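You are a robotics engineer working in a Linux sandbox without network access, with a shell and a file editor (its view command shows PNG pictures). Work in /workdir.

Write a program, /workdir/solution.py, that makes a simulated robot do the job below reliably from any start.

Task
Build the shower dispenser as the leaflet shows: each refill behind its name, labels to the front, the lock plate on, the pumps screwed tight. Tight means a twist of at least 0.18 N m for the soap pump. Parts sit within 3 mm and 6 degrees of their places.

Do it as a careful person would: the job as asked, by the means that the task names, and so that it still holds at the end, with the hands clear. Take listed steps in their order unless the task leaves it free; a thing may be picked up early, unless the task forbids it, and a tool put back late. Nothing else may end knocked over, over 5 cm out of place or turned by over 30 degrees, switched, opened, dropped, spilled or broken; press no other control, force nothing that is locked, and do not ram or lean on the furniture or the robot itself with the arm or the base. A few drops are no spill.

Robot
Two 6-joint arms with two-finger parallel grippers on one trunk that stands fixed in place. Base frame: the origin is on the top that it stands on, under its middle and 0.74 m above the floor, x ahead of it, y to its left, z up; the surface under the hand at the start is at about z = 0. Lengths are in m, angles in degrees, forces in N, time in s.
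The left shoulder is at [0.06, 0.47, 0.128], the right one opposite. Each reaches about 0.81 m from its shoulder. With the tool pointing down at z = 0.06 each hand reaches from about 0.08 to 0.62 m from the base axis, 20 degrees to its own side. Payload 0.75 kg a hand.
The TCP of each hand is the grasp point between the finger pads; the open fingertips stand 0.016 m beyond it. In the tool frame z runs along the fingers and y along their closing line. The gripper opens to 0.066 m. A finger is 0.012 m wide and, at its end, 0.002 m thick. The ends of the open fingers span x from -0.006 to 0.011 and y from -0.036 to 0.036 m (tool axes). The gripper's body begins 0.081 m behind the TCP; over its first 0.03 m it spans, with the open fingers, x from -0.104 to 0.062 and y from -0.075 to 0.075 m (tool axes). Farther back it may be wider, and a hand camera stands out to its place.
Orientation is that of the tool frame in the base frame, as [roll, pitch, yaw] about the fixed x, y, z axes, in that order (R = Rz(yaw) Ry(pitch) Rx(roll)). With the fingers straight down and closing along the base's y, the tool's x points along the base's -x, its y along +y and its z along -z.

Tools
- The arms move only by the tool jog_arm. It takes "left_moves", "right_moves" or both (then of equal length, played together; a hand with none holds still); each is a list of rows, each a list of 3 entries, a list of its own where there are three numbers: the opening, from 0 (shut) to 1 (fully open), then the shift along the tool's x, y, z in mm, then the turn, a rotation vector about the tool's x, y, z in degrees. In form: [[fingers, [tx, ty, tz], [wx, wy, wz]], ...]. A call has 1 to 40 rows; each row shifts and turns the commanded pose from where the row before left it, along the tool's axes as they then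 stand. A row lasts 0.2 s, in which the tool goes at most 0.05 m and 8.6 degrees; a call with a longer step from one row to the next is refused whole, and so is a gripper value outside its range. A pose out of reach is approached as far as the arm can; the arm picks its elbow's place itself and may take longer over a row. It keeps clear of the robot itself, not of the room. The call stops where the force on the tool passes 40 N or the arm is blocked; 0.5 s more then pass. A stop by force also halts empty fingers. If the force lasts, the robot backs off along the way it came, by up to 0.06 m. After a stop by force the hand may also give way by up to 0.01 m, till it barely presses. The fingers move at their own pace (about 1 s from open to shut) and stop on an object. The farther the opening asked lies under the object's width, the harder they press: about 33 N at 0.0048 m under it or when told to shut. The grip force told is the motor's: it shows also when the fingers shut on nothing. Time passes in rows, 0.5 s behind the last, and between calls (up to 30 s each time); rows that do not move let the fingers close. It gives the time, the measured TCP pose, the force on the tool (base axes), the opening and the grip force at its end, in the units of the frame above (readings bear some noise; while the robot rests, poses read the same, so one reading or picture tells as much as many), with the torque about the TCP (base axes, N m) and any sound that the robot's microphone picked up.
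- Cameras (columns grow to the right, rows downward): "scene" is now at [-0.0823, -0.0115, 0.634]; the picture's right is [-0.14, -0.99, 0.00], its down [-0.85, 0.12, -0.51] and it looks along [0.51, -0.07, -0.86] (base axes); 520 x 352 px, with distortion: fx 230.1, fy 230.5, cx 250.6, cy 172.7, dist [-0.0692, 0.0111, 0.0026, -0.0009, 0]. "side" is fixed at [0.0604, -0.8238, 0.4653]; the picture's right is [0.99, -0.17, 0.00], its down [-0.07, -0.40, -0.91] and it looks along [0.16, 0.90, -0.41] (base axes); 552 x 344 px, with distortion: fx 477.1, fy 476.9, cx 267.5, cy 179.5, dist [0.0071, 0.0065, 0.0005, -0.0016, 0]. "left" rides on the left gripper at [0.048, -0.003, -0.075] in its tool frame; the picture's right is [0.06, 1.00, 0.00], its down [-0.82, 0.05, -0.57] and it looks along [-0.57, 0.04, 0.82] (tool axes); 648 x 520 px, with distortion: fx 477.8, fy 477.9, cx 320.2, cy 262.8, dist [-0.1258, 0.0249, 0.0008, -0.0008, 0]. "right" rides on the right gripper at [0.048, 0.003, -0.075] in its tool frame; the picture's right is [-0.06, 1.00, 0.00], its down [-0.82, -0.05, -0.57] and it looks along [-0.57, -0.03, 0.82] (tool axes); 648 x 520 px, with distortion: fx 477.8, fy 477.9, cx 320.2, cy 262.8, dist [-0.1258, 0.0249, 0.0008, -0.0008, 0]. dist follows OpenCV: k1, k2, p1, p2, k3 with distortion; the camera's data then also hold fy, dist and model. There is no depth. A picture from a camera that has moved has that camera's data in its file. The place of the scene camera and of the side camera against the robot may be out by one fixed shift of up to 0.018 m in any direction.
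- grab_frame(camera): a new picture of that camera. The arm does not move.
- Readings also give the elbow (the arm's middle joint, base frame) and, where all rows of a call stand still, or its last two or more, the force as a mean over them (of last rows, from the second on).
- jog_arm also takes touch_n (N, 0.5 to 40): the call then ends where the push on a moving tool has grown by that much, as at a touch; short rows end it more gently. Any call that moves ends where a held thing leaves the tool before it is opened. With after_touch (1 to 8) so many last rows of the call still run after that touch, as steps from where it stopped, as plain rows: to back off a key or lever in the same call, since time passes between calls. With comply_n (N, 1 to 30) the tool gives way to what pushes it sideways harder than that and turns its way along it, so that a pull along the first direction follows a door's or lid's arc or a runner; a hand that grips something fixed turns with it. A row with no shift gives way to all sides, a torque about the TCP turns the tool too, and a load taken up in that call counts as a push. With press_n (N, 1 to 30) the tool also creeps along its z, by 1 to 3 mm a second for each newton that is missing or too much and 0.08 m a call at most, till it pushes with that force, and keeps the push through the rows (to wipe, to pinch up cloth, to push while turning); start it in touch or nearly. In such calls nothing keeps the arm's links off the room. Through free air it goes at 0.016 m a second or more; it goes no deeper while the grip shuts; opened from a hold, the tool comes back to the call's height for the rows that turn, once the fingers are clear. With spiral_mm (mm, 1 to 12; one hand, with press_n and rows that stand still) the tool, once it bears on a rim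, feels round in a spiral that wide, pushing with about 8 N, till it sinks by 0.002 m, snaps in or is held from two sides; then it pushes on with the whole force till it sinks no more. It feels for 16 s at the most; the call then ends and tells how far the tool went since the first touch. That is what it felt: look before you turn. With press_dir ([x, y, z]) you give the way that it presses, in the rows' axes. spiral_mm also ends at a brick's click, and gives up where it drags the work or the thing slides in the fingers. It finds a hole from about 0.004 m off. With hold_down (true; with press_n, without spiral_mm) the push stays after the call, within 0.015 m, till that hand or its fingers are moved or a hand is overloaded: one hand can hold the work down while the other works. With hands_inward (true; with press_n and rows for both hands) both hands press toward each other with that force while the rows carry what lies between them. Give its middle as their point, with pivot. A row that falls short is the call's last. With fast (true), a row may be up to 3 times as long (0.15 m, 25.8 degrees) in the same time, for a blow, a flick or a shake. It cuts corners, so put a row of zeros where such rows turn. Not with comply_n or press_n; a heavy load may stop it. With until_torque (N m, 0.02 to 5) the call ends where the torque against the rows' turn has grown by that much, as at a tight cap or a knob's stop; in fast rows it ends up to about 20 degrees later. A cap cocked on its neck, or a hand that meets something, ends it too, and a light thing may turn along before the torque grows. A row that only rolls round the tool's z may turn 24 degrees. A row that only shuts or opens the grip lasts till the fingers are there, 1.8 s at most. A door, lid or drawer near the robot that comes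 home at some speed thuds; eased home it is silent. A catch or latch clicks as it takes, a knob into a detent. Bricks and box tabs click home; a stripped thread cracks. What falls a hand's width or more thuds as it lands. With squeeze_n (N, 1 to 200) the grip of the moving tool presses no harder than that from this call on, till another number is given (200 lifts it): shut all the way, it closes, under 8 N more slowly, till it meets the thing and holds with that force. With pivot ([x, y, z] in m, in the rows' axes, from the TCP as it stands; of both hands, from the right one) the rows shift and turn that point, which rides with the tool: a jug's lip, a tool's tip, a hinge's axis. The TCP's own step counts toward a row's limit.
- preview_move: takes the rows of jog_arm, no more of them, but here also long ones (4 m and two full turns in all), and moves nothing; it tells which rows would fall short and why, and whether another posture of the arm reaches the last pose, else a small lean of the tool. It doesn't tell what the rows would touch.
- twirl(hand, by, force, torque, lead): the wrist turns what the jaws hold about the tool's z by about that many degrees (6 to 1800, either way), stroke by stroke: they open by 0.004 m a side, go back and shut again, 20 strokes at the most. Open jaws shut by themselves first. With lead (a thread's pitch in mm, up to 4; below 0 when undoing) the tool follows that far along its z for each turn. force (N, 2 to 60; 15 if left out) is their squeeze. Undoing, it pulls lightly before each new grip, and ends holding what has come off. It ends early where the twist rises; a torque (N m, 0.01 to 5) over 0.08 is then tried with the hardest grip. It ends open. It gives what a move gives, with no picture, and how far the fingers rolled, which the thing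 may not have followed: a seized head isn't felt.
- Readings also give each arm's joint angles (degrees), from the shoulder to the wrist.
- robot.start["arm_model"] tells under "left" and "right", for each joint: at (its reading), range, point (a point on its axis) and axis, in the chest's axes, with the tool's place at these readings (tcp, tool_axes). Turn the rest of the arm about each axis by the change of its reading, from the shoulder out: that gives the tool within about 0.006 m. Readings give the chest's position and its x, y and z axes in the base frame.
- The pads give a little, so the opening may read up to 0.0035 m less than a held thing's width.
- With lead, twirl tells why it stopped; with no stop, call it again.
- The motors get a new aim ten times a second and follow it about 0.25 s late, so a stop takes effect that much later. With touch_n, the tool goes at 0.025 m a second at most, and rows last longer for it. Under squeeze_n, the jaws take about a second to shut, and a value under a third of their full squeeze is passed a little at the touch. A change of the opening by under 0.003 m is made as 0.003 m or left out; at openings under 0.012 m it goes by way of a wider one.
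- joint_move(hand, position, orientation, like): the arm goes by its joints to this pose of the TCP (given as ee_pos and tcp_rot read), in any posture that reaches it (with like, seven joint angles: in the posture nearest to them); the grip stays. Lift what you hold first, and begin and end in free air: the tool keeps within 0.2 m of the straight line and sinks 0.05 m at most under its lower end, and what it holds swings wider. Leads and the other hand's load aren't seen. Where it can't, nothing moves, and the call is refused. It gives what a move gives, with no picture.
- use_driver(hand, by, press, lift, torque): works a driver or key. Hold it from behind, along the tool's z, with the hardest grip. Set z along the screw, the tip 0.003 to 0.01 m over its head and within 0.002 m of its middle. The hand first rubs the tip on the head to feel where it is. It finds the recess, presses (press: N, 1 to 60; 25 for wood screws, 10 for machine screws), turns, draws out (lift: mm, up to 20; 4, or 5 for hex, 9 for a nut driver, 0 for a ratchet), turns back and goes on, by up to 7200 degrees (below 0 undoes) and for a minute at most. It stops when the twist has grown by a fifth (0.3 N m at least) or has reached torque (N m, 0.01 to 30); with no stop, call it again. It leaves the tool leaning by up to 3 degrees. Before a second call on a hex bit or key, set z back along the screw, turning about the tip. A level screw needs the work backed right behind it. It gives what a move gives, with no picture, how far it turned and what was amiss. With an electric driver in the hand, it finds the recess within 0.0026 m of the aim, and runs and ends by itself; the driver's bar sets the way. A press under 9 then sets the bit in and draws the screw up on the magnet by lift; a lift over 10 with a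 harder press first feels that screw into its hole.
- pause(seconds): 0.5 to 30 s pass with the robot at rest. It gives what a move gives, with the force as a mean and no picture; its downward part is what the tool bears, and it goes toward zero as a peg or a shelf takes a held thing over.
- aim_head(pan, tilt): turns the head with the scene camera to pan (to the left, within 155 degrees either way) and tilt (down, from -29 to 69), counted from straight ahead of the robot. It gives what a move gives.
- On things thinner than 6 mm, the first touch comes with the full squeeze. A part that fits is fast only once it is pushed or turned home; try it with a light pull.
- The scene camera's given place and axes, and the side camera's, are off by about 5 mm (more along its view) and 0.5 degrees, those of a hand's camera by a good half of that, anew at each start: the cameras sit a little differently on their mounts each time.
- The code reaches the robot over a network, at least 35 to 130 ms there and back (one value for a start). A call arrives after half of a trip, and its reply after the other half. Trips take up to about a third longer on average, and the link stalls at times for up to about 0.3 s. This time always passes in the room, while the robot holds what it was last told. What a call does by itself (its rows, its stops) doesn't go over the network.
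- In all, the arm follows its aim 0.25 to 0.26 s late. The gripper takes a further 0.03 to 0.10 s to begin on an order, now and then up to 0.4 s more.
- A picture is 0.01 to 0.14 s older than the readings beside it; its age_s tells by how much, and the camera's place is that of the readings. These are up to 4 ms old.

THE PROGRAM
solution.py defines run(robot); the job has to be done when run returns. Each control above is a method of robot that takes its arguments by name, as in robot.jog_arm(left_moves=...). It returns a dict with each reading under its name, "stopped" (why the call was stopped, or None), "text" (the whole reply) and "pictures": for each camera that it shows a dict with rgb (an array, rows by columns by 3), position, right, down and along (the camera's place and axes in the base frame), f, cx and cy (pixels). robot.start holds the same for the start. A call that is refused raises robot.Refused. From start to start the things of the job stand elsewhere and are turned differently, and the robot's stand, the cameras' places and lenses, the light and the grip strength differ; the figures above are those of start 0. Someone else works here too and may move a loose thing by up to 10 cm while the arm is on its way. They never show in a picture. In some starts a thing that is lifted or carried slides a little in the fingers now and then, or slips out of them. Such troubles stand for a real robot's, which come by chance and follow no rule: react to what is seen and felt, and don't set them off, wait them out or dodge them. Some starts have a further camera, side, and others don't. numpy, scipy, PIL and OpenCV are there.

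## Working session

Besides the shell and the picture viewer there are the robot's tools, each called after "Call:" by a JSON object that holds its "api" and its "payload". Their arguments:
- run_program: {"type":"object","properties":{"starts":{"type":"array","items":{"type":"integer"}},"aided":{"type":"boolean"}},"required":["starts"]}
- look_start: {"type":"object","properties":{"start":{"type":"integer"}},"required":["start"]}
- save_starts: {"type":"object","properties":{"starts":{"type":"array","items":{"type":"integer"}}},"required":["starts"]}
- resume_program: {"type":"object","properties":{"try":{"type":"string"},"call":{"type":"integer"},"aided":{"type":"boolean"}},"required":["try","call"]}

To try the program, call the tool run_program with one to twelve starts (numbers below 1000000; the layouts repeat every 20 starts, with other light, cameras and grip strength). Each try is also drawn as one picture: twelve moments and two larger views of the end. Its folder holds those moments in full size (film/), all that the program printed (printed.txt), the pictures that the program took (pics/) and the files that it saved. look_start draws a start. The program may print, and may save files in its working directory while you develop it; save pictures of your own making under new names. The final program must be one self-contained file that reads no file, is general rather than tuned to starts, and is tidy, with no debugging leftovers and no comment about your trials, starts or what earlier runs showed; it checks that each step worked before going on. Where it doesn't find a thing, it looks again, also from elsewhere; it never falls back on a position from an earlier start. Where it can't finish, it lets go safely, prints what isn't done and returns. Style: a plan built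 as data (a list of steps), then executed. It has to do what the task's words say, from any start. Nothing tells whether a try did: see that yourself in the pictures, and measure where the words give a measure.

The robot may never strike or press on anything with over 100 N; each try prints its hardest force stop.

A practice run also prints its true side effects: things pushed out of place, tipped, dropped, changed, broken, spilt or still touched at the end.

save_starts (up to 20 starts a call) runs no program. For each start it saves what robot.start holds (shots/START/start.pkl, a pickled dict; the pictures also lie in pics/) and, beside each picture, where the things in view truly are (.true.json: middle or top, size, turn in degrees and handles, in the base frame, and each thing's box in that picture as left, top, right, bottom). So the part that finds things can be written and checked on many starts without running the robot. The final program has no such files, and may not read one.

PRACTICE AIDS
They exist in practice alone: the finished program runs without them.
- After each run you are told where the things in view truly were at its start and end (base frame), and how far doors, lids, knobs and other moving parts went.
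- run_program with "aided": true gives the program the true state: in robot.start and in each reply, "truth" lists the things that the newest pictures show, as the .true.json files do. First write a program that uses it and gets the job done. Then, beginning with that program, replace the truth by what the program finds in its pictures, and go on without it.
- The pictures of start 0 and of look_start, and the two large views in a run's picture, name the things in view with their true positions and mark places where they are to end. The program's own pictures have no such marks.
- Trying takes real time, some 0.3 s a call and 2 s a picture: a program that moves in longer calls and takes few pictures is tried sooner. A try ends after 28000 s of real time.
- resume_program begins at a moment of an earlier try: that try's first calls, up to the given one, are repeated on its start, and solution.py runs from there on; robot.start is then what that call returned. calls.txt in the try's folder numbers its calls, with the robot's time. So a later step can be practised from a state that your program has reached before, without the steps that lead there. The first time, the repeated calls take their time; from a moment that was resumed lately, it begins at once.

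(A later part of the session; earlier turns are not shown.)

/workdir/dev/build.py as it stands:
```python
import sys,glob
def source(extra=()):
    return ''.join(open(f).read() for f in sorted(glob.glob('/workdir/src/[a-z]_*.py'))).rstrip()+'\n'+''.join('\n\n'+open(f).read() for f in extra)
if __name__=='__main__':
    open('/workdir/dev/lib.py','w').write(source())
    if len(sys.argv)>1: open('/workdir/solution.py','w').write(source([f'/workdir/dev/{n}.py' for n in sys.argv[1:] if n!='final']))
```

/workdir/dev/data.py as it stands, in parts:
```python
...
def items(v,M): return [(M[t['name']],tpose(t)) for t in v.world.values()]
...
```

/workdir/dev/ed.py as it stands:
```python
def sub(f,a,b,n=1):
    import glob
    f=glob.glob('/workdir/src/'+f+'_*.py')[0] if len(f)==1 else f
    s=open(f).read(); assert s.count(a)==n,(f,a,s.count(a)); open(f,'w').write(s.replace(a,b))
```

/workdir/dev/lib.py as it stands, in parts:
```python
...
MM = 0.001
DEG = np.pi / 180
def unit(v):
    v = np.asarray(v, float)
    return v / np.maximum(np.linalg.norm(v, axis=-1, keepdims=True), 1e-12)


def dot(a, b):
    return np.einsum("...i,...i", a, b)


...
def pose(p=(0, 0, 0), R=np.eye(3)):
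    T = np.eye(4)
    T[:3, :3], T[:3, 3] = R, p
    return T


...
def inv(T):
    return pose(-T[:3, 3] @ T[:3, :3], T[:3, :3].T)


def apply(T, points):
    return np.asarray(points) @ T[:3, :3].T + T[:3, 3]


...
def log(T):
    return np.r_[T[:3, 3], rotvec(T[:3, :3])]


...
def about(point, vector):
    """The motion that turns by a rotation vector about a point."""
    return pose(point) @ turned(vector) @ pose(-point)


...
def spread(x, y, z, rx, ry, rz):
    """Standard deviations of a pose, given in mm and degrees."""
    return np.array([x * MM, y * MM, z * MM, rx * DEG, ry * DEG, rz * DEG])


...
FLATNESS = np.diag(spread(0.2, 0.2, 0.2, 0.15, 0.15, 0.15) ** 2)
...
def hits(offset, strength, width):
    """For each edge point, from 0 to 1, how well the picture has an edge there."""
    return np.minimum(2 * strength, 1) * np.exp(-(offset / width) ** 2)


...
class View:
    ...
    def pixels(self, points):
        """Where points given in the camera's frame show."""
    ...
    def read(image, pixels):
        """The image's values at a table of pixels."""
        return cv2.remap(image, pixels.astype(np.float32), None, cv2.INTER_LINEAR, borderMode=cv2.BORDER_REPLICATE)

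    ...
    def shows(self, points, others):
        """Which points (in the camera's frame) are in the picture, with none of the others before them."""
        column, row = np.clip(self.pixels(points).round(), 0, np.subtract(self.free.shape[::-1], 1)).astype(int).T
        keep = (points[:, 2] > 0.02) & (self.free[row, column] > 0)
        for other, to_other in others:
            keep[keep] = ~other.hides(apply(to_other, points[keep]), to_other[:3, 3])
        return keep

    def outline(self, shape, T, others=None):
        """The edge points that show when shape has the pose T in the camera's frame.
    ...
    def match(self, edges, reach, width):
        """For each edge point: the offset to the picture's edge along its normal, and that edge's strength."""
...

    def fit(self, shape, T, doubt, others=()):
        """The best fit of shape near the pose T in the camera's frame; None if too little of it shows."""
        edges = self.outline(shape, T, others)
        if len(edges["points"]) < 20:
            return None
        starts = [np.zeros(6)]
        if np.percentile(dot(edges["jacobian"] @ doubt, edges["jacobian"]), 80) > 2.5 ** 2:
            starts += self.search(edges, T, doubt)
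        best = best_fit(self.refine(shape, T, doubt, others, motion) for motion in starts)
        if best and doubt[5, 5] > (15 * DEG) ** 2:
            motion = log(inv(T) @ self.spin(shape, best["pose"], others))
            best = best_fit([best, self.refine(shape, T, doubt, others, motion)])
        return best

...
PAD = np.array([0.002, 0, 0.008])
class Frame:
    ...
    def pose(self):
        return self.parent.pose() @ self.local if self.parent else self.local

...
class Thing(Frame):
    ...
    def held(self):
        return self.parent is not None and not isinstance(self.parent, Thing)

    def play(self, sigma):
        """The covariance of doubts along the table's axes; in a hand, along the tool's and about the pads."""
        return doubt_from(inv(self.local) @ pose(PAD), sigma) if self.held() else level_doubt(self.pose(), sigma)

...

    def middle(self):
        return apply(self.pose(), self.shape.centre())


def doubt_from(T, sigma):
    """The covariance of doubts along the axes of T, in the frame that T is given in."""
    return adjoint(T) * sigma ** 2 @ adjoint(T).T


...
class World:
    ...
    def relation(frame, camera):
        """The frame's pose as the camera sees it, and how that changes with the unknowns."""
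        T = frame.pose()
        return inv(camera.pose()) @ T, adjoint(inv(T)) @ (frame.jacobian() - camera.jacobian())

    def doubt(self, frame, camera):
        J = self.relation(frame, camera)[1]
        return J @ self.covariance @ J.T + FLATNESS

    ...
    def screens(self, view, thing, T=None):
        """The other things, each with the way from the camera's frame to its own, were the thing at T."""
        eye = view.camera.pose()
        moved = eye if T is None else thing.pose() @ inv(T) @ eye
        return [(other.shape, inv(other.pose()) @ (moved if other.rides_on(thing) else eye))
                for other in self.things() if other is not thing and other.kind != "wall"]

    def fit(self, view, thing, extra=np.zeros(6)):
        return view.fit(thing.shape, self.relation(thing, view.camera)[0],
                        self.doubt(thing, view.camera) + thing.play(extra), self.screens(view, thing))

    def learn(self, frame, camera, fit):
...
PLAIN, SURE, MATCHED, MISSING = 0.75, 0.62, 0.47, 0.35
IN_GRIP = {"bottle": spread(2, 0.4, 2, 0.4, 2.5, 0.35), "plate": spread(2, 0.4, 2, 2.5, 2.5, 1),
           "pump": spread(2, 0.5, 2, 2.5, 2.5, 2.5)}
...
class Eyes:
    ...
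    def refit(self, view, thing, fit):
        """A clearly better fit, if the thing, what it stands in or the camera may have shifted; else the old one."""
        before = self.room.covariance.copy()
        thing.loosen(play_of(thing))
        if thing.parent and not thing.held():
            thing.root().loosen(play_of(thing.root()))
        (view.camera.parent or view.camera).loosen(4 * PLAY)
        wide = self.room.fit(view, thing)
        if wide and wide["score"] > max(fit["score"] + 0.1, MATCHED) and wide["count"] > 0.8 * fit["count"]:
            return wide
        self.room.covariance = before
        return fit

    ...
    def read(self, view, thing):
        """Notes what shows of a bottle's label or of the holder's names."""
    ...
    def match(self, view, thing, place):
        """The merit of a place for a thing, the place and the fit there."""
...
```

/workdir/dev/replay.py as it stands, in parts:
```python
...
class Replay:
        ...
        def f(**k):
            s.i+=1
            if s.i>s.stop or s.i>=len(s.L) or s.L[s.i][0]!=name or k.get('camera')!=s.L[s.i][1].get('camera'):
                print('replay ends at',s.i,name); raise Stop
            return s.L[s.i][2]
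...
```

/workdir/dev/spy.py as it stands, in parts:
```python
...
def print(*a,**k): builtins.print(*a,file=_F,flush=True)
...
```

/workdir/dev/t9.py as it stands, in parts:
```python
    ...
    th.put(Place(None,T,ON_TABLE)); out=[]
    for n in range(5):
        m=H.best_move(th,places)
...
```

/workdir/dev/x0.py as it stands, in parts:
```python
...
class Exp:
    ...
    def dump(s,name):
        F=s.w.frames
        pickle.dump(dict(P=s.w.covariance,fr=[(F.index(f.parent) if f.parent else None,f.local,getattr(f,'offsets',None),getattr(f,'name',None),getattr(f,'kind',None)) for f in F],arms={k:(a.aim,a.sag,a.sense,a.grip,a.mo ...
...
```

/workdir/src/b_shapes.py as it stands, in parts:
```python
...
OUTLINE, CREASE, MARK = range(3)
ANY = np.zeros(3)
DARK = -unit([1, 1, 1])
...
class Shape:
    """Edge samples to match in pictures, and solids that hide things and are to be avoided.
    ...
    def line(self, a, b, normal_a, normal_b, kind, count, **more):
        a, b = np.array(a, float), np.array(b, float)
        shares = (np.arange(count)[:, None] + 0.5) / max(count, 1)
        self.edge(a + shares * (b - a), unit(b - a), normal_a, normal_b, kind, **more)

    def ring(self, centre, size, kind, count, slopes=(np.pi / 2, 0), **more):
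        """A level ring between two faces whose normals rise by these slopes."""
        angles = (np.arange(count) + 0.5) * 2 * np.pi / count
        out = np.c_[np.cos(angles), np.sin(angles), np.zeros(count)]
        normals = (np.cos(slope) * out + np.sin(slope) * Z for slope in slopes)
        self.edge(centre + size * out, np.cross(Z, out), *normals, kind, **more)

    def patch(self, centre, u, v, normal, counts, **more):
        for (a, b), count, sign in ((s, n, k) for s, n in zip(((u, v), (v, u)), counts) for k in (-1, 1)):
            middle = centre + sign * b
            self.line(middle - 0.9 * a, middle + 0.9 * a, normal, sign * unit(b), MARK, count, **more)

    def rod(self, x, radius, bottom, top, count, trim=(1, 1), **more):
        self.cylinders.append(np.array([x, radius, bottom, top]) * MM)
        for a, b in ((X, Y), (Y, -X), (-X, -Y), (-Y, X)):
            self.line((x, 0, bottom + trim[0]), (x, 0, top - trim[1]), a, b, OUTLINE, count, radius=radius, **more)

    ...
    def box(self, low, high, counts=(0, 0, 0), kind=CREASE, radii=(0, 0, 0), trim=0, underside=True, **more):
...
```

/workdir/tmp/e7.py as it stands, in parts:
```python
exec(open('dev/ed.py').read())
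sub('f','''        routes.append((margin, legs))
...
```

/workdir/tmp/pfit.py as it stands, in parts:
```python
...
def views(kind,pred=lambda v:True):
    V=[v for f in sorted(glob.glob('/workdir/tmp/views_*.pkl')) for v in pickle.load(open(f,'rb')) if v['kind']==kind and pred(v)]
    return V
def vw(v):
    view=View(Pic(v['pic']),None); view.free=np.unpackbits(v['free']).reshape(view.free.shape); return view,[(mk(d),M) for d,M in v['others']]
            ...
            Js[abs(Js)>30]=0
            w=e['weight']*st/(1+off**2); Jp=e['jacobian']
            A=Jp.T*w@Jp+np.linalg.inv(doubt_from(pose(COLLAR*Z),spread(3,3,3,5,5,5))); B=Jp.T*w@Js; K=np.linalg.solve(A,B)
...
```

```bash
cd /workdir; cat > tmp/e.py <<'E'
exec(open('dev/ed.py').read())
sub('c','''    def fit(self, shape, T, doubt, others=()):
        """The best fit of shape near the pose T in the camera's frame; None if too little of it shows."""
        edges = self.outline(shape, T, others)
        if len(edges["points"]) < 20:
            return None
        starts = [np.zeros(6)]
''','''    def fit(self, shape, T, doubt, others=(), guesses=()):
        """The best fit of shape near the pose T in the camera's frame; None if too little of it shows."""
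        edges = self.outline(shape, T, others)
        if len(edges["points"]) < 20:
            return None
        starts = [np.zeros(6), *guesses]
''')
sub('d','''    def middle(self):
''','''    def slides(self):
        """Motions by which a held thing may have slid between the pads."""
        down = -unit(self.parent.pose()[2, :3] * (1, 0, 1))
        return [log(inv(self.local) @ pose(slide * MM * down) @ about(PAD, Y * turn * DEG) @ self.local)
                for slide in range(-3, 19, 3) for turn in range(-8, 9, 4)]

    def middle(self):
''')
sub('d','''    def fit(self, view, thing, extra=np.zeros(6)):
        return view.fit(thing.shape, self.relation(thing, view.camera)[0],
                        self.doubt(thing, view.camera) + thing.play(extra), self.screens(view, thing))
''','''    def fit(self, view, thing, extra=np.zeros(6), guesses=()):
        return view.fit(thing.shape, self.relation(thing, view.camera)[0],
                        self.doubt(thing, view.camera) + thing.play(extra), self.screens(view, thing), guesses)
''')
sub('h','''        wide = self.room.fit(view, thing)
''','''        wide = self.room.fit(view, thing, guesses=thing.slides() if thing.held() else ())
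''')
E
python tmp/e.py; python dev/build.py
cat > tmp/sl.py <<'E'
exec(open('/workdir/tmp/pfit.py').read().split('P0=')[0])
import time
kind=sys.argv[1]; V=views(kind,lambda v:v['held']); rng=np.random.default_rng(int(sys.argv[2]))
s={'pump':pump_shape,'bottle':bottle_shape,'plate':plate_shape}[kind]()
n=0
for v in V:
    if v['run']=='023_start9' and v['call']%6 and kind=='pump': continue
    view,oth=vw(v); T=v['T']; toolc=T@inv(v['local']); down=-unit((v['cam']@toolc)[2,:3]*(1,0,1))
    def dbt(T,sig): return doubt_from(inv(inv(toolc)@T)@pose(PAD),sig)+FLATNESS
    def slides(T): 
        l=inv(toolc)@T
        return [log(inv(l)@pose(a*MM*down)@about(PAD,Y*t*DEG)@l) for a in range(-3,19,3) for t in range(-8,9,4)]
    f0=view.fit(s,T,dbt(T,3*IN_GRIP[kind]),oth,slides(T)); f0=view.fit(s,f0['pose'],dbt(T,IN_GRIP[kind]/3),oth) ; T0=f0['pose']
    d0=np.linalg.norm(T0[:3,3]-T[:3,3])/MM
    a,t=rng.uniform(0,11)*(rng.random()<.7),rng.uniform(-6,6)*(rng.random()<.6)
    T1=toolc@inv(pose(a*MM*down)@about(PAD,Y*t*DEG))@inv(toolc)@T0
    f1=view.fit(s,T1,dbt(T1,IN_GRIP[kind]/2),oth); t0=time.time()
    f2=view.fit(s,T1,dbt(T1,3*IN_GRIP[kind]),oth,slides(T1)); t0=time.time()-t0
    f3=view.fit(s,T1,dbt(T1,3*IN_GRIP[kind]),oth)
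    if not f1: continue
    e=lambda f:np.linalg.norm(f['pose'][:3,3]-T0[:3,3])/MM
    pick=lambda w,m:w if w['score']>max(f1['score']+m,MATCHED) and w['count']>.8*f1['count'] else f1
    n+=1
    if max(e(pick(f2,.1)),e(pick(f3,.1)),e(pick(f2,.03)),d0)>1.5:
        print(v['run'][4:],v['call'],'tilt %3.0f'%(np.arctan2(-v['local'][0,2],-v['local'][2,2])/DEG),'ref %.2f n%d (moved %.1f from %.2f) slide %.1f %.1f'%(f0['score'],f0['count'],d0,v['score'],a,t),'| narrow %.2f %.1f | grid %.2f %.1f n%d | rand %.2f %.1f'%(f1['score'],e(f1),f2['score'],e(f2),f2['count'],f3['score'],e(f3)),'%.1fs'%t0,flush=True)
print(n)
E
export OMP_NUM_THREADS=1 OPENBLAS_NUM_THREADS=1; python tmp/sl.py pump 0 > tmp/o1 & (python tmp/sl.py bottle 0; python tmp/sl.py plate 0) > tmp/o2; wait; cat tmp/o1 tmp/o2
```

```text
start0 389 tilt  -9 ref 0.81 n54 (moved 1.9 from 0.75) slide 9.5 -2.4 | narrow 0.34 10.9 | grid 0.81 0.1 n54 | rand 0.67 9.1 0.6s
start0 396 tilt  -5 ref 0.85 n61 (moved 1.5 from 0.80) slide 6.8 0.0 | narrow 0.49 2.2 | grid 0.85 0.0 n61 | rand 0.84 0.0 0.7s
start0 410 tilt  -6 ref 0.79 n55 (moved 1.2 from 0.79) slide 7.5 2.3 | narrow 0.42 5.0 | grid 0.79 0.0 n55 | rand 0.62 14.7 0.7s
start0 493 tilt -19 ref 0.85 n50 (moved 1.1 from 0.78) slide 6.3 1.1 | narrow 0.54 6.2 | grid 0.84 0.0 n50 | rand 0.67 4.8 0.7s
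start11 223 tilt -32 ref 0.66 n54 (moved 0.7 from 0.69) slide 0.0 3.4 | narrow 0.66 2.8 | grid 0.69 2.8 n53 | rand 0.69 2.8 0.7s
start11 227 tilt -32 ref 0.71 n56 (moved 1.7 from 0.71) slide 9.6 -2.0 | narrow 0.51 8.0 | grid 0.73 5.5 n65 | rand 0.59 10.7 0.7s
start11 231 tilt -32 ref 0.74 n56 (moved 1.2 from 0.72) slide 0.0 -3.2 | narrow 0.73 5.4 | grid 0.75 0.1 n56 | rand 0.72 5.3 0.7s
start11 234 tilt -32 ref 0.71 n56 (moved 1.4 from 0.67) slide 4.5 -4.9 | narrow 0.53 6.5 | grid 0.71 0.1 n56 | rand 0.64 5.0 0.7s
start14 430 tilt   9 ref 0.78 n92 (moved 0.5 from 0.57) slide 10.2 4.1 | narrow 0.35 8.0 | grid 0.76 0.0 n92 | rand 0.50 2.9 0.8s
start3 563 tilt -10 ref 0.82 n56 (moved 1.0 from 0.80) slide 7.9 -0.0 | narrow 0.50 7.2 | grid 0.82 0.0 n56 | rand 0.70 6.9 0.7s
start5 235 tilt -30 ref 0.80 n58 (moved 1.4 from 0.75) slide 3.5 2.1 | narrow 0.59 3.8 | grid 0.66 5.5 n60 | rand 0.66 5.5 0.9s
start5 240 tilt -30 ref 0.78 n58 (moved 1.3 from 0.75) slide 6.4 5.5 | narrow 0.31 9.0 | grid 0.63 2.9 n57 | rand 0.50 12.5 0.7s
start5 519 tilt  -1 ref 0.76 n70 (moved 0.8 from 0.70) slide 0.0 3.6 | narrow 0.73 1.6 | grid 0.77 0.1 n70 | rand 0.76 0.0 0.7s
start9 240 tilt  37 ref 0.93 n97 (moved 11.1 from 0.61) slide 8.9 0.0 | narrow 0.30 8.1 | grid 0.92 0.0 n97 | rand 0.92 0.0 0.9s
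start9 306 tilt  38 ref 0.93 n93 (moved 14.2 from 0.62) slide 0.0 -1.4 | narrow 0.92 0.1 | grid 0.93 0.1 n94 | rand 0.93 0.1 0.9s
start9 360 tilt  39 ref 0.89 n93 (moved 15.1 from 0.56) slide 0.0 -0.2 | narrow 0.88 0.0 | grid 0.87 0.1 n92 | rand 0.87 0.1 0.8s
start9 378 tilt  39 ref 0.88 n92 (moved 15.6 from 0.52) slide 9.7 0.0 | narrow 0.26 9.5 | grid 0.89 0.2 n92 | rand 0.89 0.2 0.7s
start9 402 tilt  39 ref 0.86 n91 (moved 15.9 from 0.57) slide 8.8 3.6 | narrow 0.23 8.6 | grid 0.89 0.1 n91 | rand 0.89 0.1 0.8s
start9 528 tilt  38 ref 0.89 n98 (moved 8.7 from 0.55) slide 4.0 0.5 | narrow 0.85 0.0 | grid 0.89 0.0 n98 | rand 0.89 0.0 0.8s
start9 582 tilt  37 ref 0.92 n97 (moved 13.1 from 0.58) slide 4.5 0.0 | narrow 0.86 0.0 | grid 0.92 0.1 n97 | rand 0.91 0.0 0.8s
start9 606 tilt  37 ref 0.92 n98 (moved 13.9 from 0.61) slide 0.0 0.0 | narrow 0.92 0.0 | grid 0.92 0.0 n98 | rand 0.92 0.0 0.8s
start9 636 tilt  38 ref 0.92 n95 (moved 15.6 from 0.54) slide 9.3 0.0 | narrow 0.38 9.2 | grid 0.91 0.0 n94 | rand 0.91 0.0 0.8s
start9 648 tilt  38 ref 0.91 n94 (moved 15.8 from 0.57) slide 0.0 5.0 | narrow 0.86 0.2 | grid 0.91 0.0 n94 | rand 0.91 0.0 0.8s
start9 660 tilt  38 ref 0.89 n94 (moved 15.9 from 0.55) slide 0.0 -0.0 | narrow 0.90 0.0 | grid 0.90 0.0 n94 | rand 0.90 0.0 0.7s
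start9 678 tilt  38 ref 0.90 n94 (moved 15.6 from 0.52) slide 6.3 -1.3 | narrow 0.80 0.2 | grid 0.91 0.0 n94 | rand 0.90 0.0 0.7s
start9 708 tilt  38 ref 0.89 n94 (moved 16.1 from 0.57) slide 5.2 -0.9 | narrow 0.81 0.1 | grid 0.89 0.0 n94 | rand 0.89 0.1 0.7s
start9 732 tilt  38 ref 0.91 n91 (moved 17.7 from 0.51) slide 0.0 0.0 | narrow 0.91 0.0 | grid 0.90 0.0 n91 | rand 0.90 0.0 0.7s
start9 744 tilt  39 ref 0.89 n91 (moved 18.4 from 0.48) slide 9.9 -0.0 | narrow 0.38 8.9 | grid 0.87 0.0 n91 | rand 0.87 0.0 0.8s
start9 750 tilt  39 ref 0.86 n91 (moved 18.4 from 0.50) slide 0.0 0.0 | narrow 0.86 0.0 | grid 0.85 0.0 n91 | rand 0.85 0.0 0.7s
start9 762 tilt  39 ref 0.88 n91 (moved 19.9 from 0.47) slide 11.0 -3.9 | narrow 0.30 9.4 | grid 0.86 0.0 n91 | rand 0.86 0.0 0.7s
start9 768 tilt  40 ref 0.86 n91 (moved 19.7 from 0.48) slide 8.3 1.1 | narrow 0.30 8.7 | grid 0.85 0.0 n91 | rand 0.85 0.0 0.7s
start9 780 tilt  40 ref 0.89 n80 (moved 21.7 from 0.44) slide 8.0 -0.0 | narrow 0.25 7.8 | grid 0.88 0.0 n79 | rand 0.88 0.0 0.7s
start9 786 tilt  40 ref 0.86 n79 (moved 21.8 from 0.43) slide 6.2 4.8 | narrow 0.63 0.4 | grid 0.88 0.0 n79 | rand 0.86 0.0 0.7s
start9 828 tilt  40 ref 0.90 n78 (moved 28.9 from 0.46) slide 7.7 -0.0 | narrow 0.30 8.0 | grid 0.90 0.0 n78 | rand 0.90 0.1 0.7s
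start9 960 tilt  38 ref 0.92 n98 (moved 7.9 from 0.52) slide 4.0 5.3 | narrow 0.81 0.3 | grid 0.92 0.1 n98 | rand 0.91 0.0 0.7s
84
start0 62 tilt  40 ref 0.86 n54 (moved 0.7 from 0.79) slide 0.0 3.8 | narrow 0.81 2.8 | grid 0.87 0.1 n55 | rand 0.85 2.4 0.5s
start0 77 tilt  41 ref 0.87 n53 (moved 2.0 from 0.84) slide 9.5 -2.4 | narrow 0.47 8.3 | grid 0.86 0.1 n53 | rand 0.82 2.9 0.6s
start0 106 tilt  29 ref 0.72 n73 (moved 0.4 from 0.70) slide 6.8 0.0 | narrow 0.60 8.9 | grid 0.73 0.1 n73 | rand 0.61 7.0 0.7s
start0 110 tilt  29 ref 0.71 n62 (moved 0.9 from 0.69) slide 7.5 2.3 | narrow 0.60 7.8 | grid 0.78 0.4 n55 | rand 0.69 0.1 0.6s
start0 116 tilt  30 ref 0.72 n73 (moved 6.9 from 0.51) slide 0.0 0.3 | narrow 0.68 0.3 | grid 0.76 0.1 n73 | rand 0.63 1.9 0.6s
start0 124 tilt  31 ref 0.66 n72 (moved 1.5 from 0.64) slide 0.0 5.2 | narrow 0.69 1.0 | grid 0.74 0.3 n73 | rand 0.74 0.3 0.7s
start0 131 tilt  32 ref 0.65 n72 (moved 1.3 from 0.63) slide 6.3 1.1 | narrow 0.52 6.7 | grid 0.71 0.3 n73 | rand 0.62 1.6 0.6s
start0 135 tilt  32 ref 0.73 n73 (moved 2.2 from 0.58) slide 0.0 -0.0 | narrow 0.69 0.1 | grid 0.74 0.0 n73 | rand 0.60 2.2 0.6s
start0 140 tilt  32 ref 0.64 n72 (moved 1.3 from 0.64) slide 0.0 3.4 | narrow 0.67 0.8 | grid 0.71 1.6 n72 | rand 0.69 0.4 0.6s
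start0 150 tilt  32 ref 0.70 n72 (moved 1.7 from 0.62) slide 9.6 -2.0 | narrow 0.60 9.3 | grid 0.71 0.1 n72 | rand 0.62 9.3 0.7s
start0 154 tilt  32 ref 0.74 n72 (moved 1.8 from 0.61) slide 0.0 -3.2 | narrow 0.58 2.4 | grid 0.74 0.0 n72 | rand 0.60 2.2 0.6s
start0 157 tilt  32 ref 0.69 n72 (moved 1.7 from 0.63) slide 4.5 -4.9 | narrow 0.45 4.6 | grid 0.65 1.9 n71 | rand 0.65 1.9 0.6s
start0 168 tilt  33 ref 0.69 n72 (moved 2.0 from 0.61) slide 3.3 -0.0 | narrow 0.58 1.8 | grid 0.70 0.1 n72 | rand 0.61 2.3 0.6s
start0 194 tilt  33 ref 0.64 n69 (moved 0.5 from 0.71) slide 0.0 -0.0 | narrow 0.63 1.8 | grid 0.72 0.2 n70 | rand 0.63 2.3 0.6s
start11 70 tilt  49 ref 0.86 n36 (moved 2.5 from 0.80) slide 5.3 0.0 | narrow 0.78 0.3 | grid 0.88 0.2 n36 | rand 0.88 0.1 0.6s
start11 77 tilt  51 ref 0.86 n45 (moved 1.4 from 0.84) slide 2.9 -0.0 | narrow 0.85 1.9 | grid 0.86 1.9 n38 | rand 0.86 1.9 0.5s
start14 48 tilt   0 ref 0.78 n103 (moved 5.8 from 0.50) slide 0.0 -0.0 | narrow 0.78 0.0 | grid 0.79 0.1 n101 | rand 0.79 0.1 0.7s
start14 52 tilt   0 ref 0.78 n103 (moved 5.7 from 0.49) slide 0.0 -5.9 | narrow 0.72 0.1 | grid 0.79 0.0 n101 | rand 0.79 0.0 0.6s
start14 64 tilt   0 ref 0.76 n103 (moved 7.5 from 0.44) slide 0.9 -0.0 | narrow 0.75 0.1 | grid 0.76 0.2 n103 | rand 0.76 0.2 0.7s
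start14 67 tilt   0 ref 0.76 n103 (moved 7.5 from 0.46) slide 10.4 4.4 | narrow 0.24 10.6 | grid 0.75 0.1 n103 | rand 0.38 7.4 0.7s
start14 78 tilt   1 ref 0.78 n103 (moved 6.9 from 0.49) slide 4.2 -0.0 | narrow 0.72 0.1 | grid 0.78 0.1 n103 | rand 0.52 3.6 0.7s
start14 81 tilt   1 ref 0.77 n103 (moved 7.0 from 0.48) slide 8.5 -0.0 | narrow 0.48 8.8 | grid 0.77 0.1 n103 | rand 0.47 6.5 0.7s
start14 92 tilt   3 ref 0.79 n101 (moved 5.6 from 0.48) slide 9.7 -0.0 | narrow 0.46 9.8 | grid 0.78 0.1 n102 | rand 0.46 8.7 0.7s
start14 95 tilt   3 ref 0.77 n101 (moved 5.1 from 0.50) slide 3.5 0.0 | narrow 0.73 0.1 | grid 0.78 0.1 n102 | rand 0.53 3.6 0.7s
start14 102 tilt   5 ref 0.76 n101 (moved 3.7 from 0.49) slide 0.0 0.0 | narrow 0.76 0.0 | grid 0.76 0.0 n101 | rand 0.76 0.0 0.7s
start14 124 tilt  49 ref 0.80 n46 (moved 0.1 from 0.78) slide 7.9 -0.0 | narrow 0.75 7.8 | grid 0.79 0.1 n47 | rand 0.78 1.2 0.5s
start14 142 tilt  49 ref 0.83 n46 (moved 0.4 from 0.83) slide 0.0 5.7 | narrow 0.74 1.7 | grid 0.82 0.1 n46 | rand 0.82 0.1 0.5s
start14 162 tilt  29 ref 0.70 n73 (moved 6.5 from 0.57) slide 6.4 5.5 | narrow 0.35 8.3 | grid 0.71 0.0 n73 | rand 0.59 1.6 0.5s
start14 168 tilt  29 ref 0.74 n74 (moved 6.6 from 0.57) slide 0.0 -3.9 | narrow 0.55 2.6 | grid 0.74 0.1 n74 | rand 0.59 2.0 0.6s
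start14 174 tilt  29 ref 0.71 n73 (moved 6.6 from 0.57) slide 0.0 -4.9 | narrow 0.56 2.6 | grid 0.72 0.0 n73 | rand 0.72 0.0 0.6s
start14 235 tilt  11 ref 0.66 n82 (moved 0.8 from 0.65) slide 0.0 -4.9 | narrow 0.58 2.2 | grid 0.67 0.2 n82 | rand 0.63 2.5 0.6s
start3 241 tilt  42 ref 0.83 n51 (moved 1.8 from 0.70) slide 8.7 -3.3 | narrow 0.48 9.4 | grid 0.82 0.1 n51 | rand 0.82 0.1 0.6s
118
start0 274 tilt   0 ref 0.72 n90 (moved 1.7 from 0.64) slide 9.5 -2.4 | narrow 0.32 6.4 | grid 0.71 0.1 n90 | rand 0.64 1.6 0.6s
start5 192 tilt -29 ref 0.71 n51 (moved 2.2 from 0.63) slide 8.3 0.0 | narrow 0.34 6.8 | grid 0.73 0.3 n51 | rand 0.62 1.9 0.5s
start5 212 tilt -30 ref 0.85 n49 (moved 2.5 from 0.70) slide 0.0 0.0 | narrow 0.84 0.0 | grid 0.86 0.1 n49 | rand 0.86 0.1 0.5s
30
```

```bash
cd /workdir; cat > tmp/z.py <<'E'
exec(open('/workdir/tmp/pfit.py').read().split('P0=')[0])
def show(v,s,T=None,sc=1.5):
    view,oth=vw(v); T=v['T'] if T is None else T
    im=(255*view.light[...,::-1]**(.6/2.2)).astype(np.uint8); im=cv2.resize(im,None,fx=sc,fy=sc,interpolation=cv2.INTER_CUBIC)
    e=view.outline(s,T,oth); off,st=view.match(e,3,1); h=hits(off,st,1.3)
    for u,k in zip(e['pixels'],h): cv2.circle(im,tuple(np.round(((u+.5)*sc-.5)*8).astype(int)),10,(0,255,0) if k>.5 else (0,0,255),-1,cv2.LINE_AA,3)
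    return im[::-1,::-1]
if __name__=='__main__':
    kind=sys.argv[1]; V=views(kind,lambda v:v['held']); s={'pump':pump_shape,'bottle':bottle_shape,'plate':plate_shape}[kind](); ims=[]
    for a in sys.argv[2:]:
        r,c=a.split(':'); v=[v for v in V if v['run'].endswith('start'+r) and v['call']==int(c)][0]
        view,oth=vw(v); toolc=v['T']@inv(v['local']); down=-unit((v['cam']@toolc)[2,:3]*(1,0,1)); l=v['local']
        f=view.fit(s,v['T'],doubt_from(inv(l)@pose(PAD),3*IN_GRIP[kind])+FLATNESS,oth,[log(inv(l)@pose(a*MM*down)@about(PAD,Y*t*DEG)@l) for a in range(-3,19,3) for t in range(-8,9,4)])
        print(f['score']); ims.append(show(v,s,f['pose'])[:,130:850])
    cv2.imwrite('tmp/m.png',np.vstack([np.hstack(ims[i:i+2]) for i in range(0,len(ims),2)]))
E
python tmp/z.py bottle 0:135 14:235 14:124 14:52
```

```text
0.7345418041802086
0.646671897031652
0.7947186717546424
0.7715992877827547
```

View /workdir/tmp/m.png

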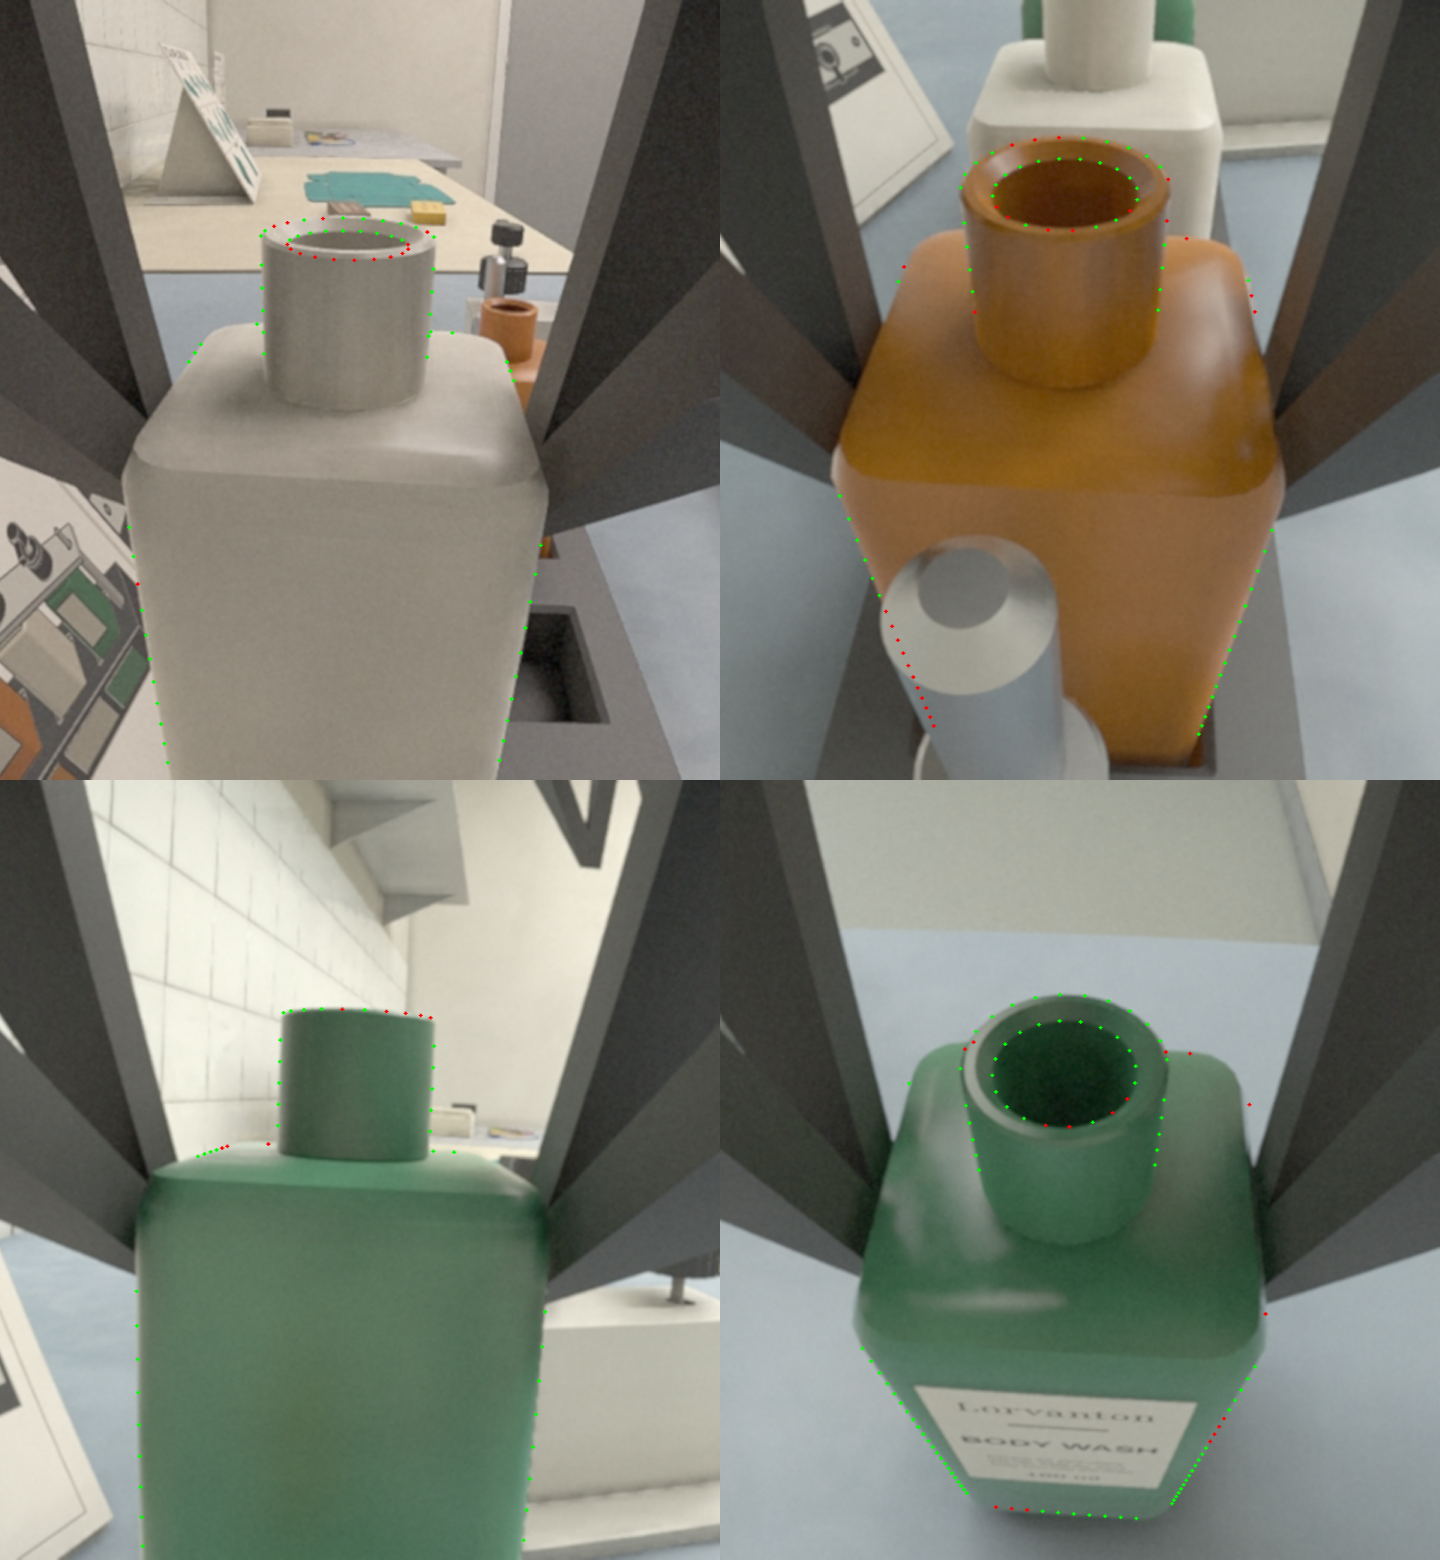

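```bash
cd /workdir; cat > tmp/bfit.py <<'E'
exec(open('/workdir/tmp/pfit.py').read().split('P0=')[0])
P0=dict(w=23.9,z0=-.5,zs=98.8,rs=4,rv=6.7,wc=22.5,zc=97.3,rn=10.4,zn=119,ri=7.3,zi=117.5,ro=9.6)
def shp(p,tint=ANY):
    s=Shape(tint); w=p['w']
    s.box((-w,-w,p['z0']),(w,w,p['zs']),(10,10,22),OUTLINE,(p['rs'],p['rs'],p['rv']))
    s.boxes[0][1][2]=.096
    s.rod(0,16,96,100,0)
    s.rod(0,p['rn'],100,p['zn'],5,trim=(3,2),tint=ANY,weight=.5)
    s.patch(p['zc']*Z,p['wc']*X,p['wc']*Y,Z,(0,0))
    for out in (X,Y,-X,-Y):
        m=p['wc']*out+p['zc']*Z; a=15*np.cross(Z,out)
        s.line(m-a,m+a,unit(out+.6*Z),Z,MARK,8,tint=ANY,weight=.5)
    s.ring((0,0,p['zn']),p['rn'],OUTLINE,24,tint=ANY,weight=.5)
    s.ring((0,0,p['zi']),p['ri'],MARK,20,(2.2,0),tint=DARK)
    s.ring((0,0,p['zn']),p['ro'],OUTLINE,20,(np.pi/2,2.3),tint=-DARK,weight=.5)
    s.cylinders[1][3]=.117
    return s
if __name__=='__main__':
    V=views('bottle',lambda v:np.linalg.norm(apply(v['T'],(0,0,.08)))<.2)
    V=[v for v in V if v['held']]+[v for v in V if not v['held']][::3]; print(len(V))
    for v in V: v['view'],v['oth']=vw(v)
    p=dict(P0); keys=list(p)
    for it in range(6):
        s=shp(p); ds=[shp({**p,k:p[k]+.01}) for k in keys]; H=np.zeros((len(keys),)*2); g=np.zeros(len(keys)); sc=[]; grp=np.zeros((len(s.table),2))
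        for v in V:
            view=v['view']; doubt=doubt_from(pose(.078*Z),spread(3,3,3,3,3,3) if it in (0,3) else spread(.7,.7,.7,1,1,1)); G=()
            if it in(0,3) and v['held']:
                l=v['local']; down=-unit((v['cam']@v['T']@inv(l))[2,:3]*(1,0,1))
                G=[log(inv(l)@pose(a*MM*down)@about(PAD,Y*t*DEG)@l) for a in range(-3,9,3) for t in range(-4,5,2)]
            f=view.fit(s,v['T'],doubt,v['oth'],G)
            if not f: continue
            T=v['T']=f['pose']; sc.append(f['score'])
            if f['score']<.55: continue
            e=view.outline(s,T,v['oth']); off,st=view.match(e,3,1.2); eye=inv(T)[:3,3]
            allp=s.edges(eye)['points']; idx=[np.argmin(abs(allp-q).sum(1)) for q in e['points']]
            grp[idx,0]+=hits(off,st,1.3); grp[idx,1]+=1
            Js=np.stack([dot(view.pixels(apply(T,d.edges(eye)['points'][idx]))-e['pixels'],e['normal'])/.01 for d in ds],1)
            Js[abs(Js)>30]=0
            w=e['weight']*st/(1+off**2); Jp=e['jacobian']
            A=Jp.T*w@Jp+np.linalg.inv(doubt_from(pose(.078*Z),spread(3,3,3,5,5,5))); B=Jp.T*w@Js; K=np.linalg.solve(A,B)
            H+=Js.T*w@Js-B.T@K; g+=Js.T*w@off-K.T@(Jp.T*w@off)
        pr=np.array([1e6 if k in('w','zn') else 1 for k in keys])
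        d=np.linalg.solve(H+np.diag(pr),g)
        p={k:p[k]+np.clip(1.3*x,-.6,.6) for k,x in zip(keys,d)}
        print(it,np.percentile(sc,[5,25,50,75,95]),{k:round(float(x),2) for k,x in p.items()},flush=True)
        import collections; a=collections.defaultdict(lambda:np.zeros(2))
        for row,q in zip(s.table,grp): a[('vert' if abs(row[5])>.9 else round(row[2]*1000,1),int(row[15]),round(row[16]*1000,1))]+=q
        print('   ',' '.join('%s:%.2f/%d'%(tuple(map(str,k)),q[0]/max(q[1],1),q[1]) for k,q in a.items()))
    pickle.dump((p,[(v['run'],v['call'],v['T']) for v in V]),open('tmp/bfit.pkl','wb'))
E
export OMP_NUM_THREADS=1 OPENBLAS_NUM_THREADS=1; time python tmp/bfit.py
```

```text
166
0 [0.59 0.68 0.73 0.78 0.89] {'w': 23.9, 'z0': -1.1, 'zs': 99.4, 'rs': 4.33, 'rv': 6.56, 'wc': 22.53, 'zc': 97.9, 'rn': 10.46, 'zn': 119.0, 'ri': 7.45, 'zi': 117.76, 'ro': 9.0}
    ('3.5', '0', '4.0'):0.75/721 ('94.8', '0', '4.0'):0.71/1887 ('vert', '0', '6.7'):0.93/3946 ('vert', '0', '10.4'):0.72/1443 ('97.3', '2', '0.0'):0.28/1678 ('119.0', '0', '0.0'):0.46/2487 ('117.5', '2', '0.0'):0.72/2433
1 [0.65 0.75 0.81 0.84 0.92] {'w': 23.9, 'z0': -1.7, 'zs': 99.84, 'rs': 4.69, 'rv': 6.55, 'wc': 22.52, 'zc': 98.49, 'rn': 10.47, 'zn': 119.0, 'ri': 7.45, 'zi': 117.82, 'ro': 8.4}
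    ('3.2', '0', '4.3'):0.78/731 ('95.1', '0', '4.3'):0.72/1940 ('vert', '0', '6.6'):0.93/3947 ('vert', '0', '10.5'):0.75/1450 ('97.9', '2', '0.0'):0.43/1693 ('119.0', '0', '0.0'):0.65/2485 ('117.8', '2', '0.0'):0.87/2447
2 [0.66 0.79 0.85 0.88 0.93] {'w': 23.9, 'z0': -2.3, 'zs': 100.1, 'rs': 4.99, 'rv': 6.58, 'wc': 22.53, 'zc': 98.63, 'rn': 10.47, 'zn': 119.0, 'ri': 7.45, 'zi': 117.84, 'ro': 8.28}
    ('3.0', '0', '4.7'):0.81/731 ('95.1', '0', '4.7'):0.76/1949 ('vert', '0', '6.6'):0.93/3956 ('vert', '0', '10.5'):0.77/1448 ('98.5', '2', '0.0'):0.62/1681 ('119.0', '0', '0.0'):0.69/2484 ('117.8', '2', '0.0'):0.88/2465
3 [0.65 0.8  0.86 0.88 0.93] {'w': 23.9, 'z0': -2.9, 'zs': 100.15, 'rs': 5.01, 'rv': 6.55, 'wc': 22.55, 'zc': 98.68, 'rn': 10.47, 'zn': 119.0, 'ri': 7.45, 'zi': 117.86, 'ro': 8.21}
    ('2.7', '0', '5.0'):0.83/730 ('95.1', '0', '5.0'):0.77/1960 ('vert', '0', '6.6'):0.94/3970 ('vert', '0', '10.5'):0.78/1452 ('98.6', '2', '0.0'):0.63/1692 ('119.0', '0', '0.0'):0.68/2503 ('117.8', '2', '0.0'):0.88/2480
4 [0.65 0.8  0.86 0.89 0.94] {'w': 23.9, 'z0': -3.5, 'zs': 100.15, 'rs': 4.99, 'rv': 6.52, 'wc': 22.56, 'zc': 98.7, 'rn': 10.48, 'zn': 119.0, 'ri': 7.46, 'zi': 117.86, 'ro': 8.18}
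    ('2.1', '0', '5.0'):0.85/719 ('95.1', '0', '5.0'):0.77/1951 ('vert', '0', '6.5'):0.94/3941 ('vert', '0', '10.5'):0.78/1447 ('98.7', '2', '0.0'):0.64/1689 ('119.0', '0', '0.0'):0.68/2483 ('117.9', '2', '0.0'):0.88/2470
5 [0.65 0.8  0.87 0.89 0.94] {'w': 23.9, 'z0': -4.1, 'zs': 100.16, 'rs': 4.98, 'rv': 6.49, 'wc': 22.57, 'zc': 98.7, 'rn': 10.48, 'zn': 119.0, 'ri': 7.46, 'zi': 117.87, 'ro': 8.18}
    ('1.5', '0', '5.0'):0.87/719 ('95.2', '0', '5.0'):0.78/1946 ('vert', '0', '6.5'):0.94/3927 ('vert', '0', '10.5'):0.78/1447 ('98.7', '2', '0.0'):0.64/1688 ('119.0', '0', '0.0'):0.68/2482 ('117.9', '2', '0.0'):0.88/2472
real	2m43.879s
user	2m36.711s
sys	0m11.681s
```

```bash
cd /workdir; python - <<'E'
s=open('tmp/bfit.py').read()
a=s.index('P0=dict'); b=s.index("if __name__")
s=s[:a]+'''P0=dict(w=23.9,z0=0,rb=1.5,zs=100.15,rs=5,rv=6.5,wc=22.55,zc=98.7,rn=10.48,zn=119,ri=7.45,zi=117.85,ro=8.2)
def shp(p,tint=ANY):
    s=Shape(tint); w=p['w']
    s.box((-w,-w,0),(w,w,97),(0,0,22),OUTLINE,(0,0,p['rv']),trim=3)
    s.rod(0,16,97,100,0)
    s.rod(0,p['rn'],100,117,5,trim=(3,0),tint=ANY,weight=.5)
    for out in (X,Y,-X,-Y):
        a=17*np.cross(Z,out)
        m=(w-p['rb'])*out+(p['z0']+p['rb'])*Z; s.line(m-a,m+a,-Z,out,OUTLINE,10,radius=p['rb'])
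        m=(w-p['rs'])*out+(p['zs']-p['rs'])*Z; s.line(m-a,m+a,Z,out,OUTLINE,10,radius=p['rs'])
        m=p['wc']*out+p['zc']*Z; s.line(m-a,m+a,unit(out+.6*Z),Z,MARK,8,tint=ANY,weight=.5)
    s.ring((0,0,p['zn']),p['rn'],OUTLINE,24,tint=ANY,weight=.5)
    s.ring((0,0,p['zi']),p['ri'],MARK,20,(2.2,0),tint=DARK)
    s.ring((0,0,p['zn']),p['ro'],OUTLINE,20,(np.pi/2,2.3),tint=-DARK,weight=.5)
    return s
'''+s[b:].replace("('w','zn')","('w','zn','z0')").replace('range(6)','range(5)').replace("a[('vert'","a[(round(np.hypot(*row[:2])*1000) if row[2]>.11 else 0,'vert'")
open('tmp/bfit.py','w').write(s)
E
export OMP_NUM_THREADS=1 OPENBLAS_NUM_THREADS=1; time python tmp/bfit.py & python tmp/z.py plate 0:274 5:192 5:212 0:271 ; wait
```

```text
0.719801323511428
0.6582232288459876
0.8289063500819596
166
0 [0.66 0.8  0.86 0.89 0.94] {'w': 23.9, 'z0': -0.0, 'rb': 0.9, 'zs': 100.18, 'rs': 5.01, 'rv': 6.51, 'wc': 22.57, 'zc': 98.73, 'rn': 10.48, 'zn': 119.0, 'ri': 7.46, 'zi': 117.87, 'ro': 8.17}
    ('0', 'vert', '0', '6.5'):0.94/3969 ('0', 'vert', '0', '10.5'):0.79/1453 ('0', '1.5', '0', '1.5'):0.86/720 ('0', '95.2', '0', '5.0'):0.78/1922 ('0', '98.7', '2', '0.0'):0.64/1722 ('10', '119.0', '0', '0.0'):0.72/2055 ('7', '117.8', '2', '0.0'):0.88/2482 ('8', '119.0', '0', '0.0'):0.50/444
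1 [0.65 0.8  0.87 0.89 0.94] {'w': 23.9, 'z0': -0.0, 'rb': 0.3, 'zs': 100.18, 'rs': 5.01, 'rv': 6.48, 'wc': 22.58, 'zc': 98.74, 'rn': 10.48, 'zn': 119.0, 'ri': 7.46, 'zi': 117.87, 'ro': 8.16}
    ('0', 'vert', '0', '6.5'):0.94/3962 ('0', 'vert', '0', '10.5'):0.79/1453 ('0', '0.9', '0', '0.9'):0.88/719 ('0', '95.2', '0', '5.0'):0.78/1926 ('0', '98.7', '2', '0.0'):0.64/1724 ('10', '119.0', '0', '0.0'):0.72/2057 ('7', '117.9', '2', '0.0'):0.88/2482 ('8', '119.0', '0', '0.0'):0.49/445
2 [0.65 0.81 0.87 0.89 0.94] {'w': 23.9, 'z0': -0.0, 'rb': 0.06, 'zs': 100.19, 'rs': 5.0, 'rv': 6.47, 'wc': 22.59, 'zc': 98.74, 'rn': 10.49, 'zn': 119.0, 'ri': 7.46, 'zi': 117.87, 'ro': 8.16}
    ('0', 'vert', '0', '6.5'):0.94/3964 ('0', 'vert', '0', '10.5'):0.79/1453 ('0', '0.3', '0', '0.3'):0.89/719 ('0', '95.2', '0', '5.0'):0.79/1925 ('0', '98.7', '2', '0.0'):0.64/1721 ('10', '119.0', '0', '0.0'):0.72/2058 ('7', '117.9', '2', '0.0'):0.88/2483 ('8', '119.0', '0', '0.0'):0.49/445
3 [0.66 0.81 0.87 0.89 0.94] {'w': 23.9, 'z0': -0.0, 'rb': -0.05, 'zs': 100.2, 'rs': 5.0, 'rv': 6.45, 'wc': 22.6, 'zc': 98.76, 'rn': 10.49, 'zn': 119.0, 'ri': 7.46, 'zi': 117.87, 'ro': 8.14}
    ('0', 'vert', '0', '6.5'):0.94/3964 ('0', 'vert', '0', '10.5'):0.79/1452 ('0', '0.1', '0', '0.1'):0.89/719 ('0', '95.2', '0', '5.0'):0.79/1925 ('0', '98.7', '2', '0.0'):0.64/1724 ('10', '119.0', '0', '0.0'):0.72/2059 ('7', '117.9', '2', '0.0'):0.88/2483 ('8', '119.0', '0', '0.0'):0.48/445
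4 [0.65 0.81 0.87 0.89 0.94] {'w': 23.9, 'z0': -0.0, 'rb': -0.03, 'zs': 100.21, 'rs': 5.01, 'rv': 6.45, 'wc': 22.6, 'zc': 98.76, 'rn': 10.49, 'zn': 119.0, 'ri': 7.46, 'zi': 117.88, 'ro': 8.13}
    ('0', 'vert', '0', '6.4'):0.94/3964 ('0', 'vert', '0', '10.5'):0.79/1452 ('0', '-0.1', '0', '-0.1'):0.89/719 ('0', '95.2', '0', '5.0'):0.78/1928 ('0', '98.8', '2', '0.0'):0.64/1724 ('10', '119.0', '0', '0.0'):0.72/2059 ('7', '117.9', '2', '0.0'):0.88/2483 ('8', '119.0', '0', '0.0'):0.48/445Traceback (most recent call last):
  File "/workdir/tmp/z.py", line 11, in <module>
    r,c=a.split(':'); v=[v for v in V if v['run'].endswith('start'+r) and v['call']==int(c)][0]
                        ~~~~~~~~~~~~~~~~~~~~~~~~~~~~~~~~~~~~~~~~~~~~~~~~~~~~~~~~~~~~~~~~~~~~^^^
IndexError: list index out of range

real	2m24.767s
user	2m18.204s
sys	0m10.770s
```

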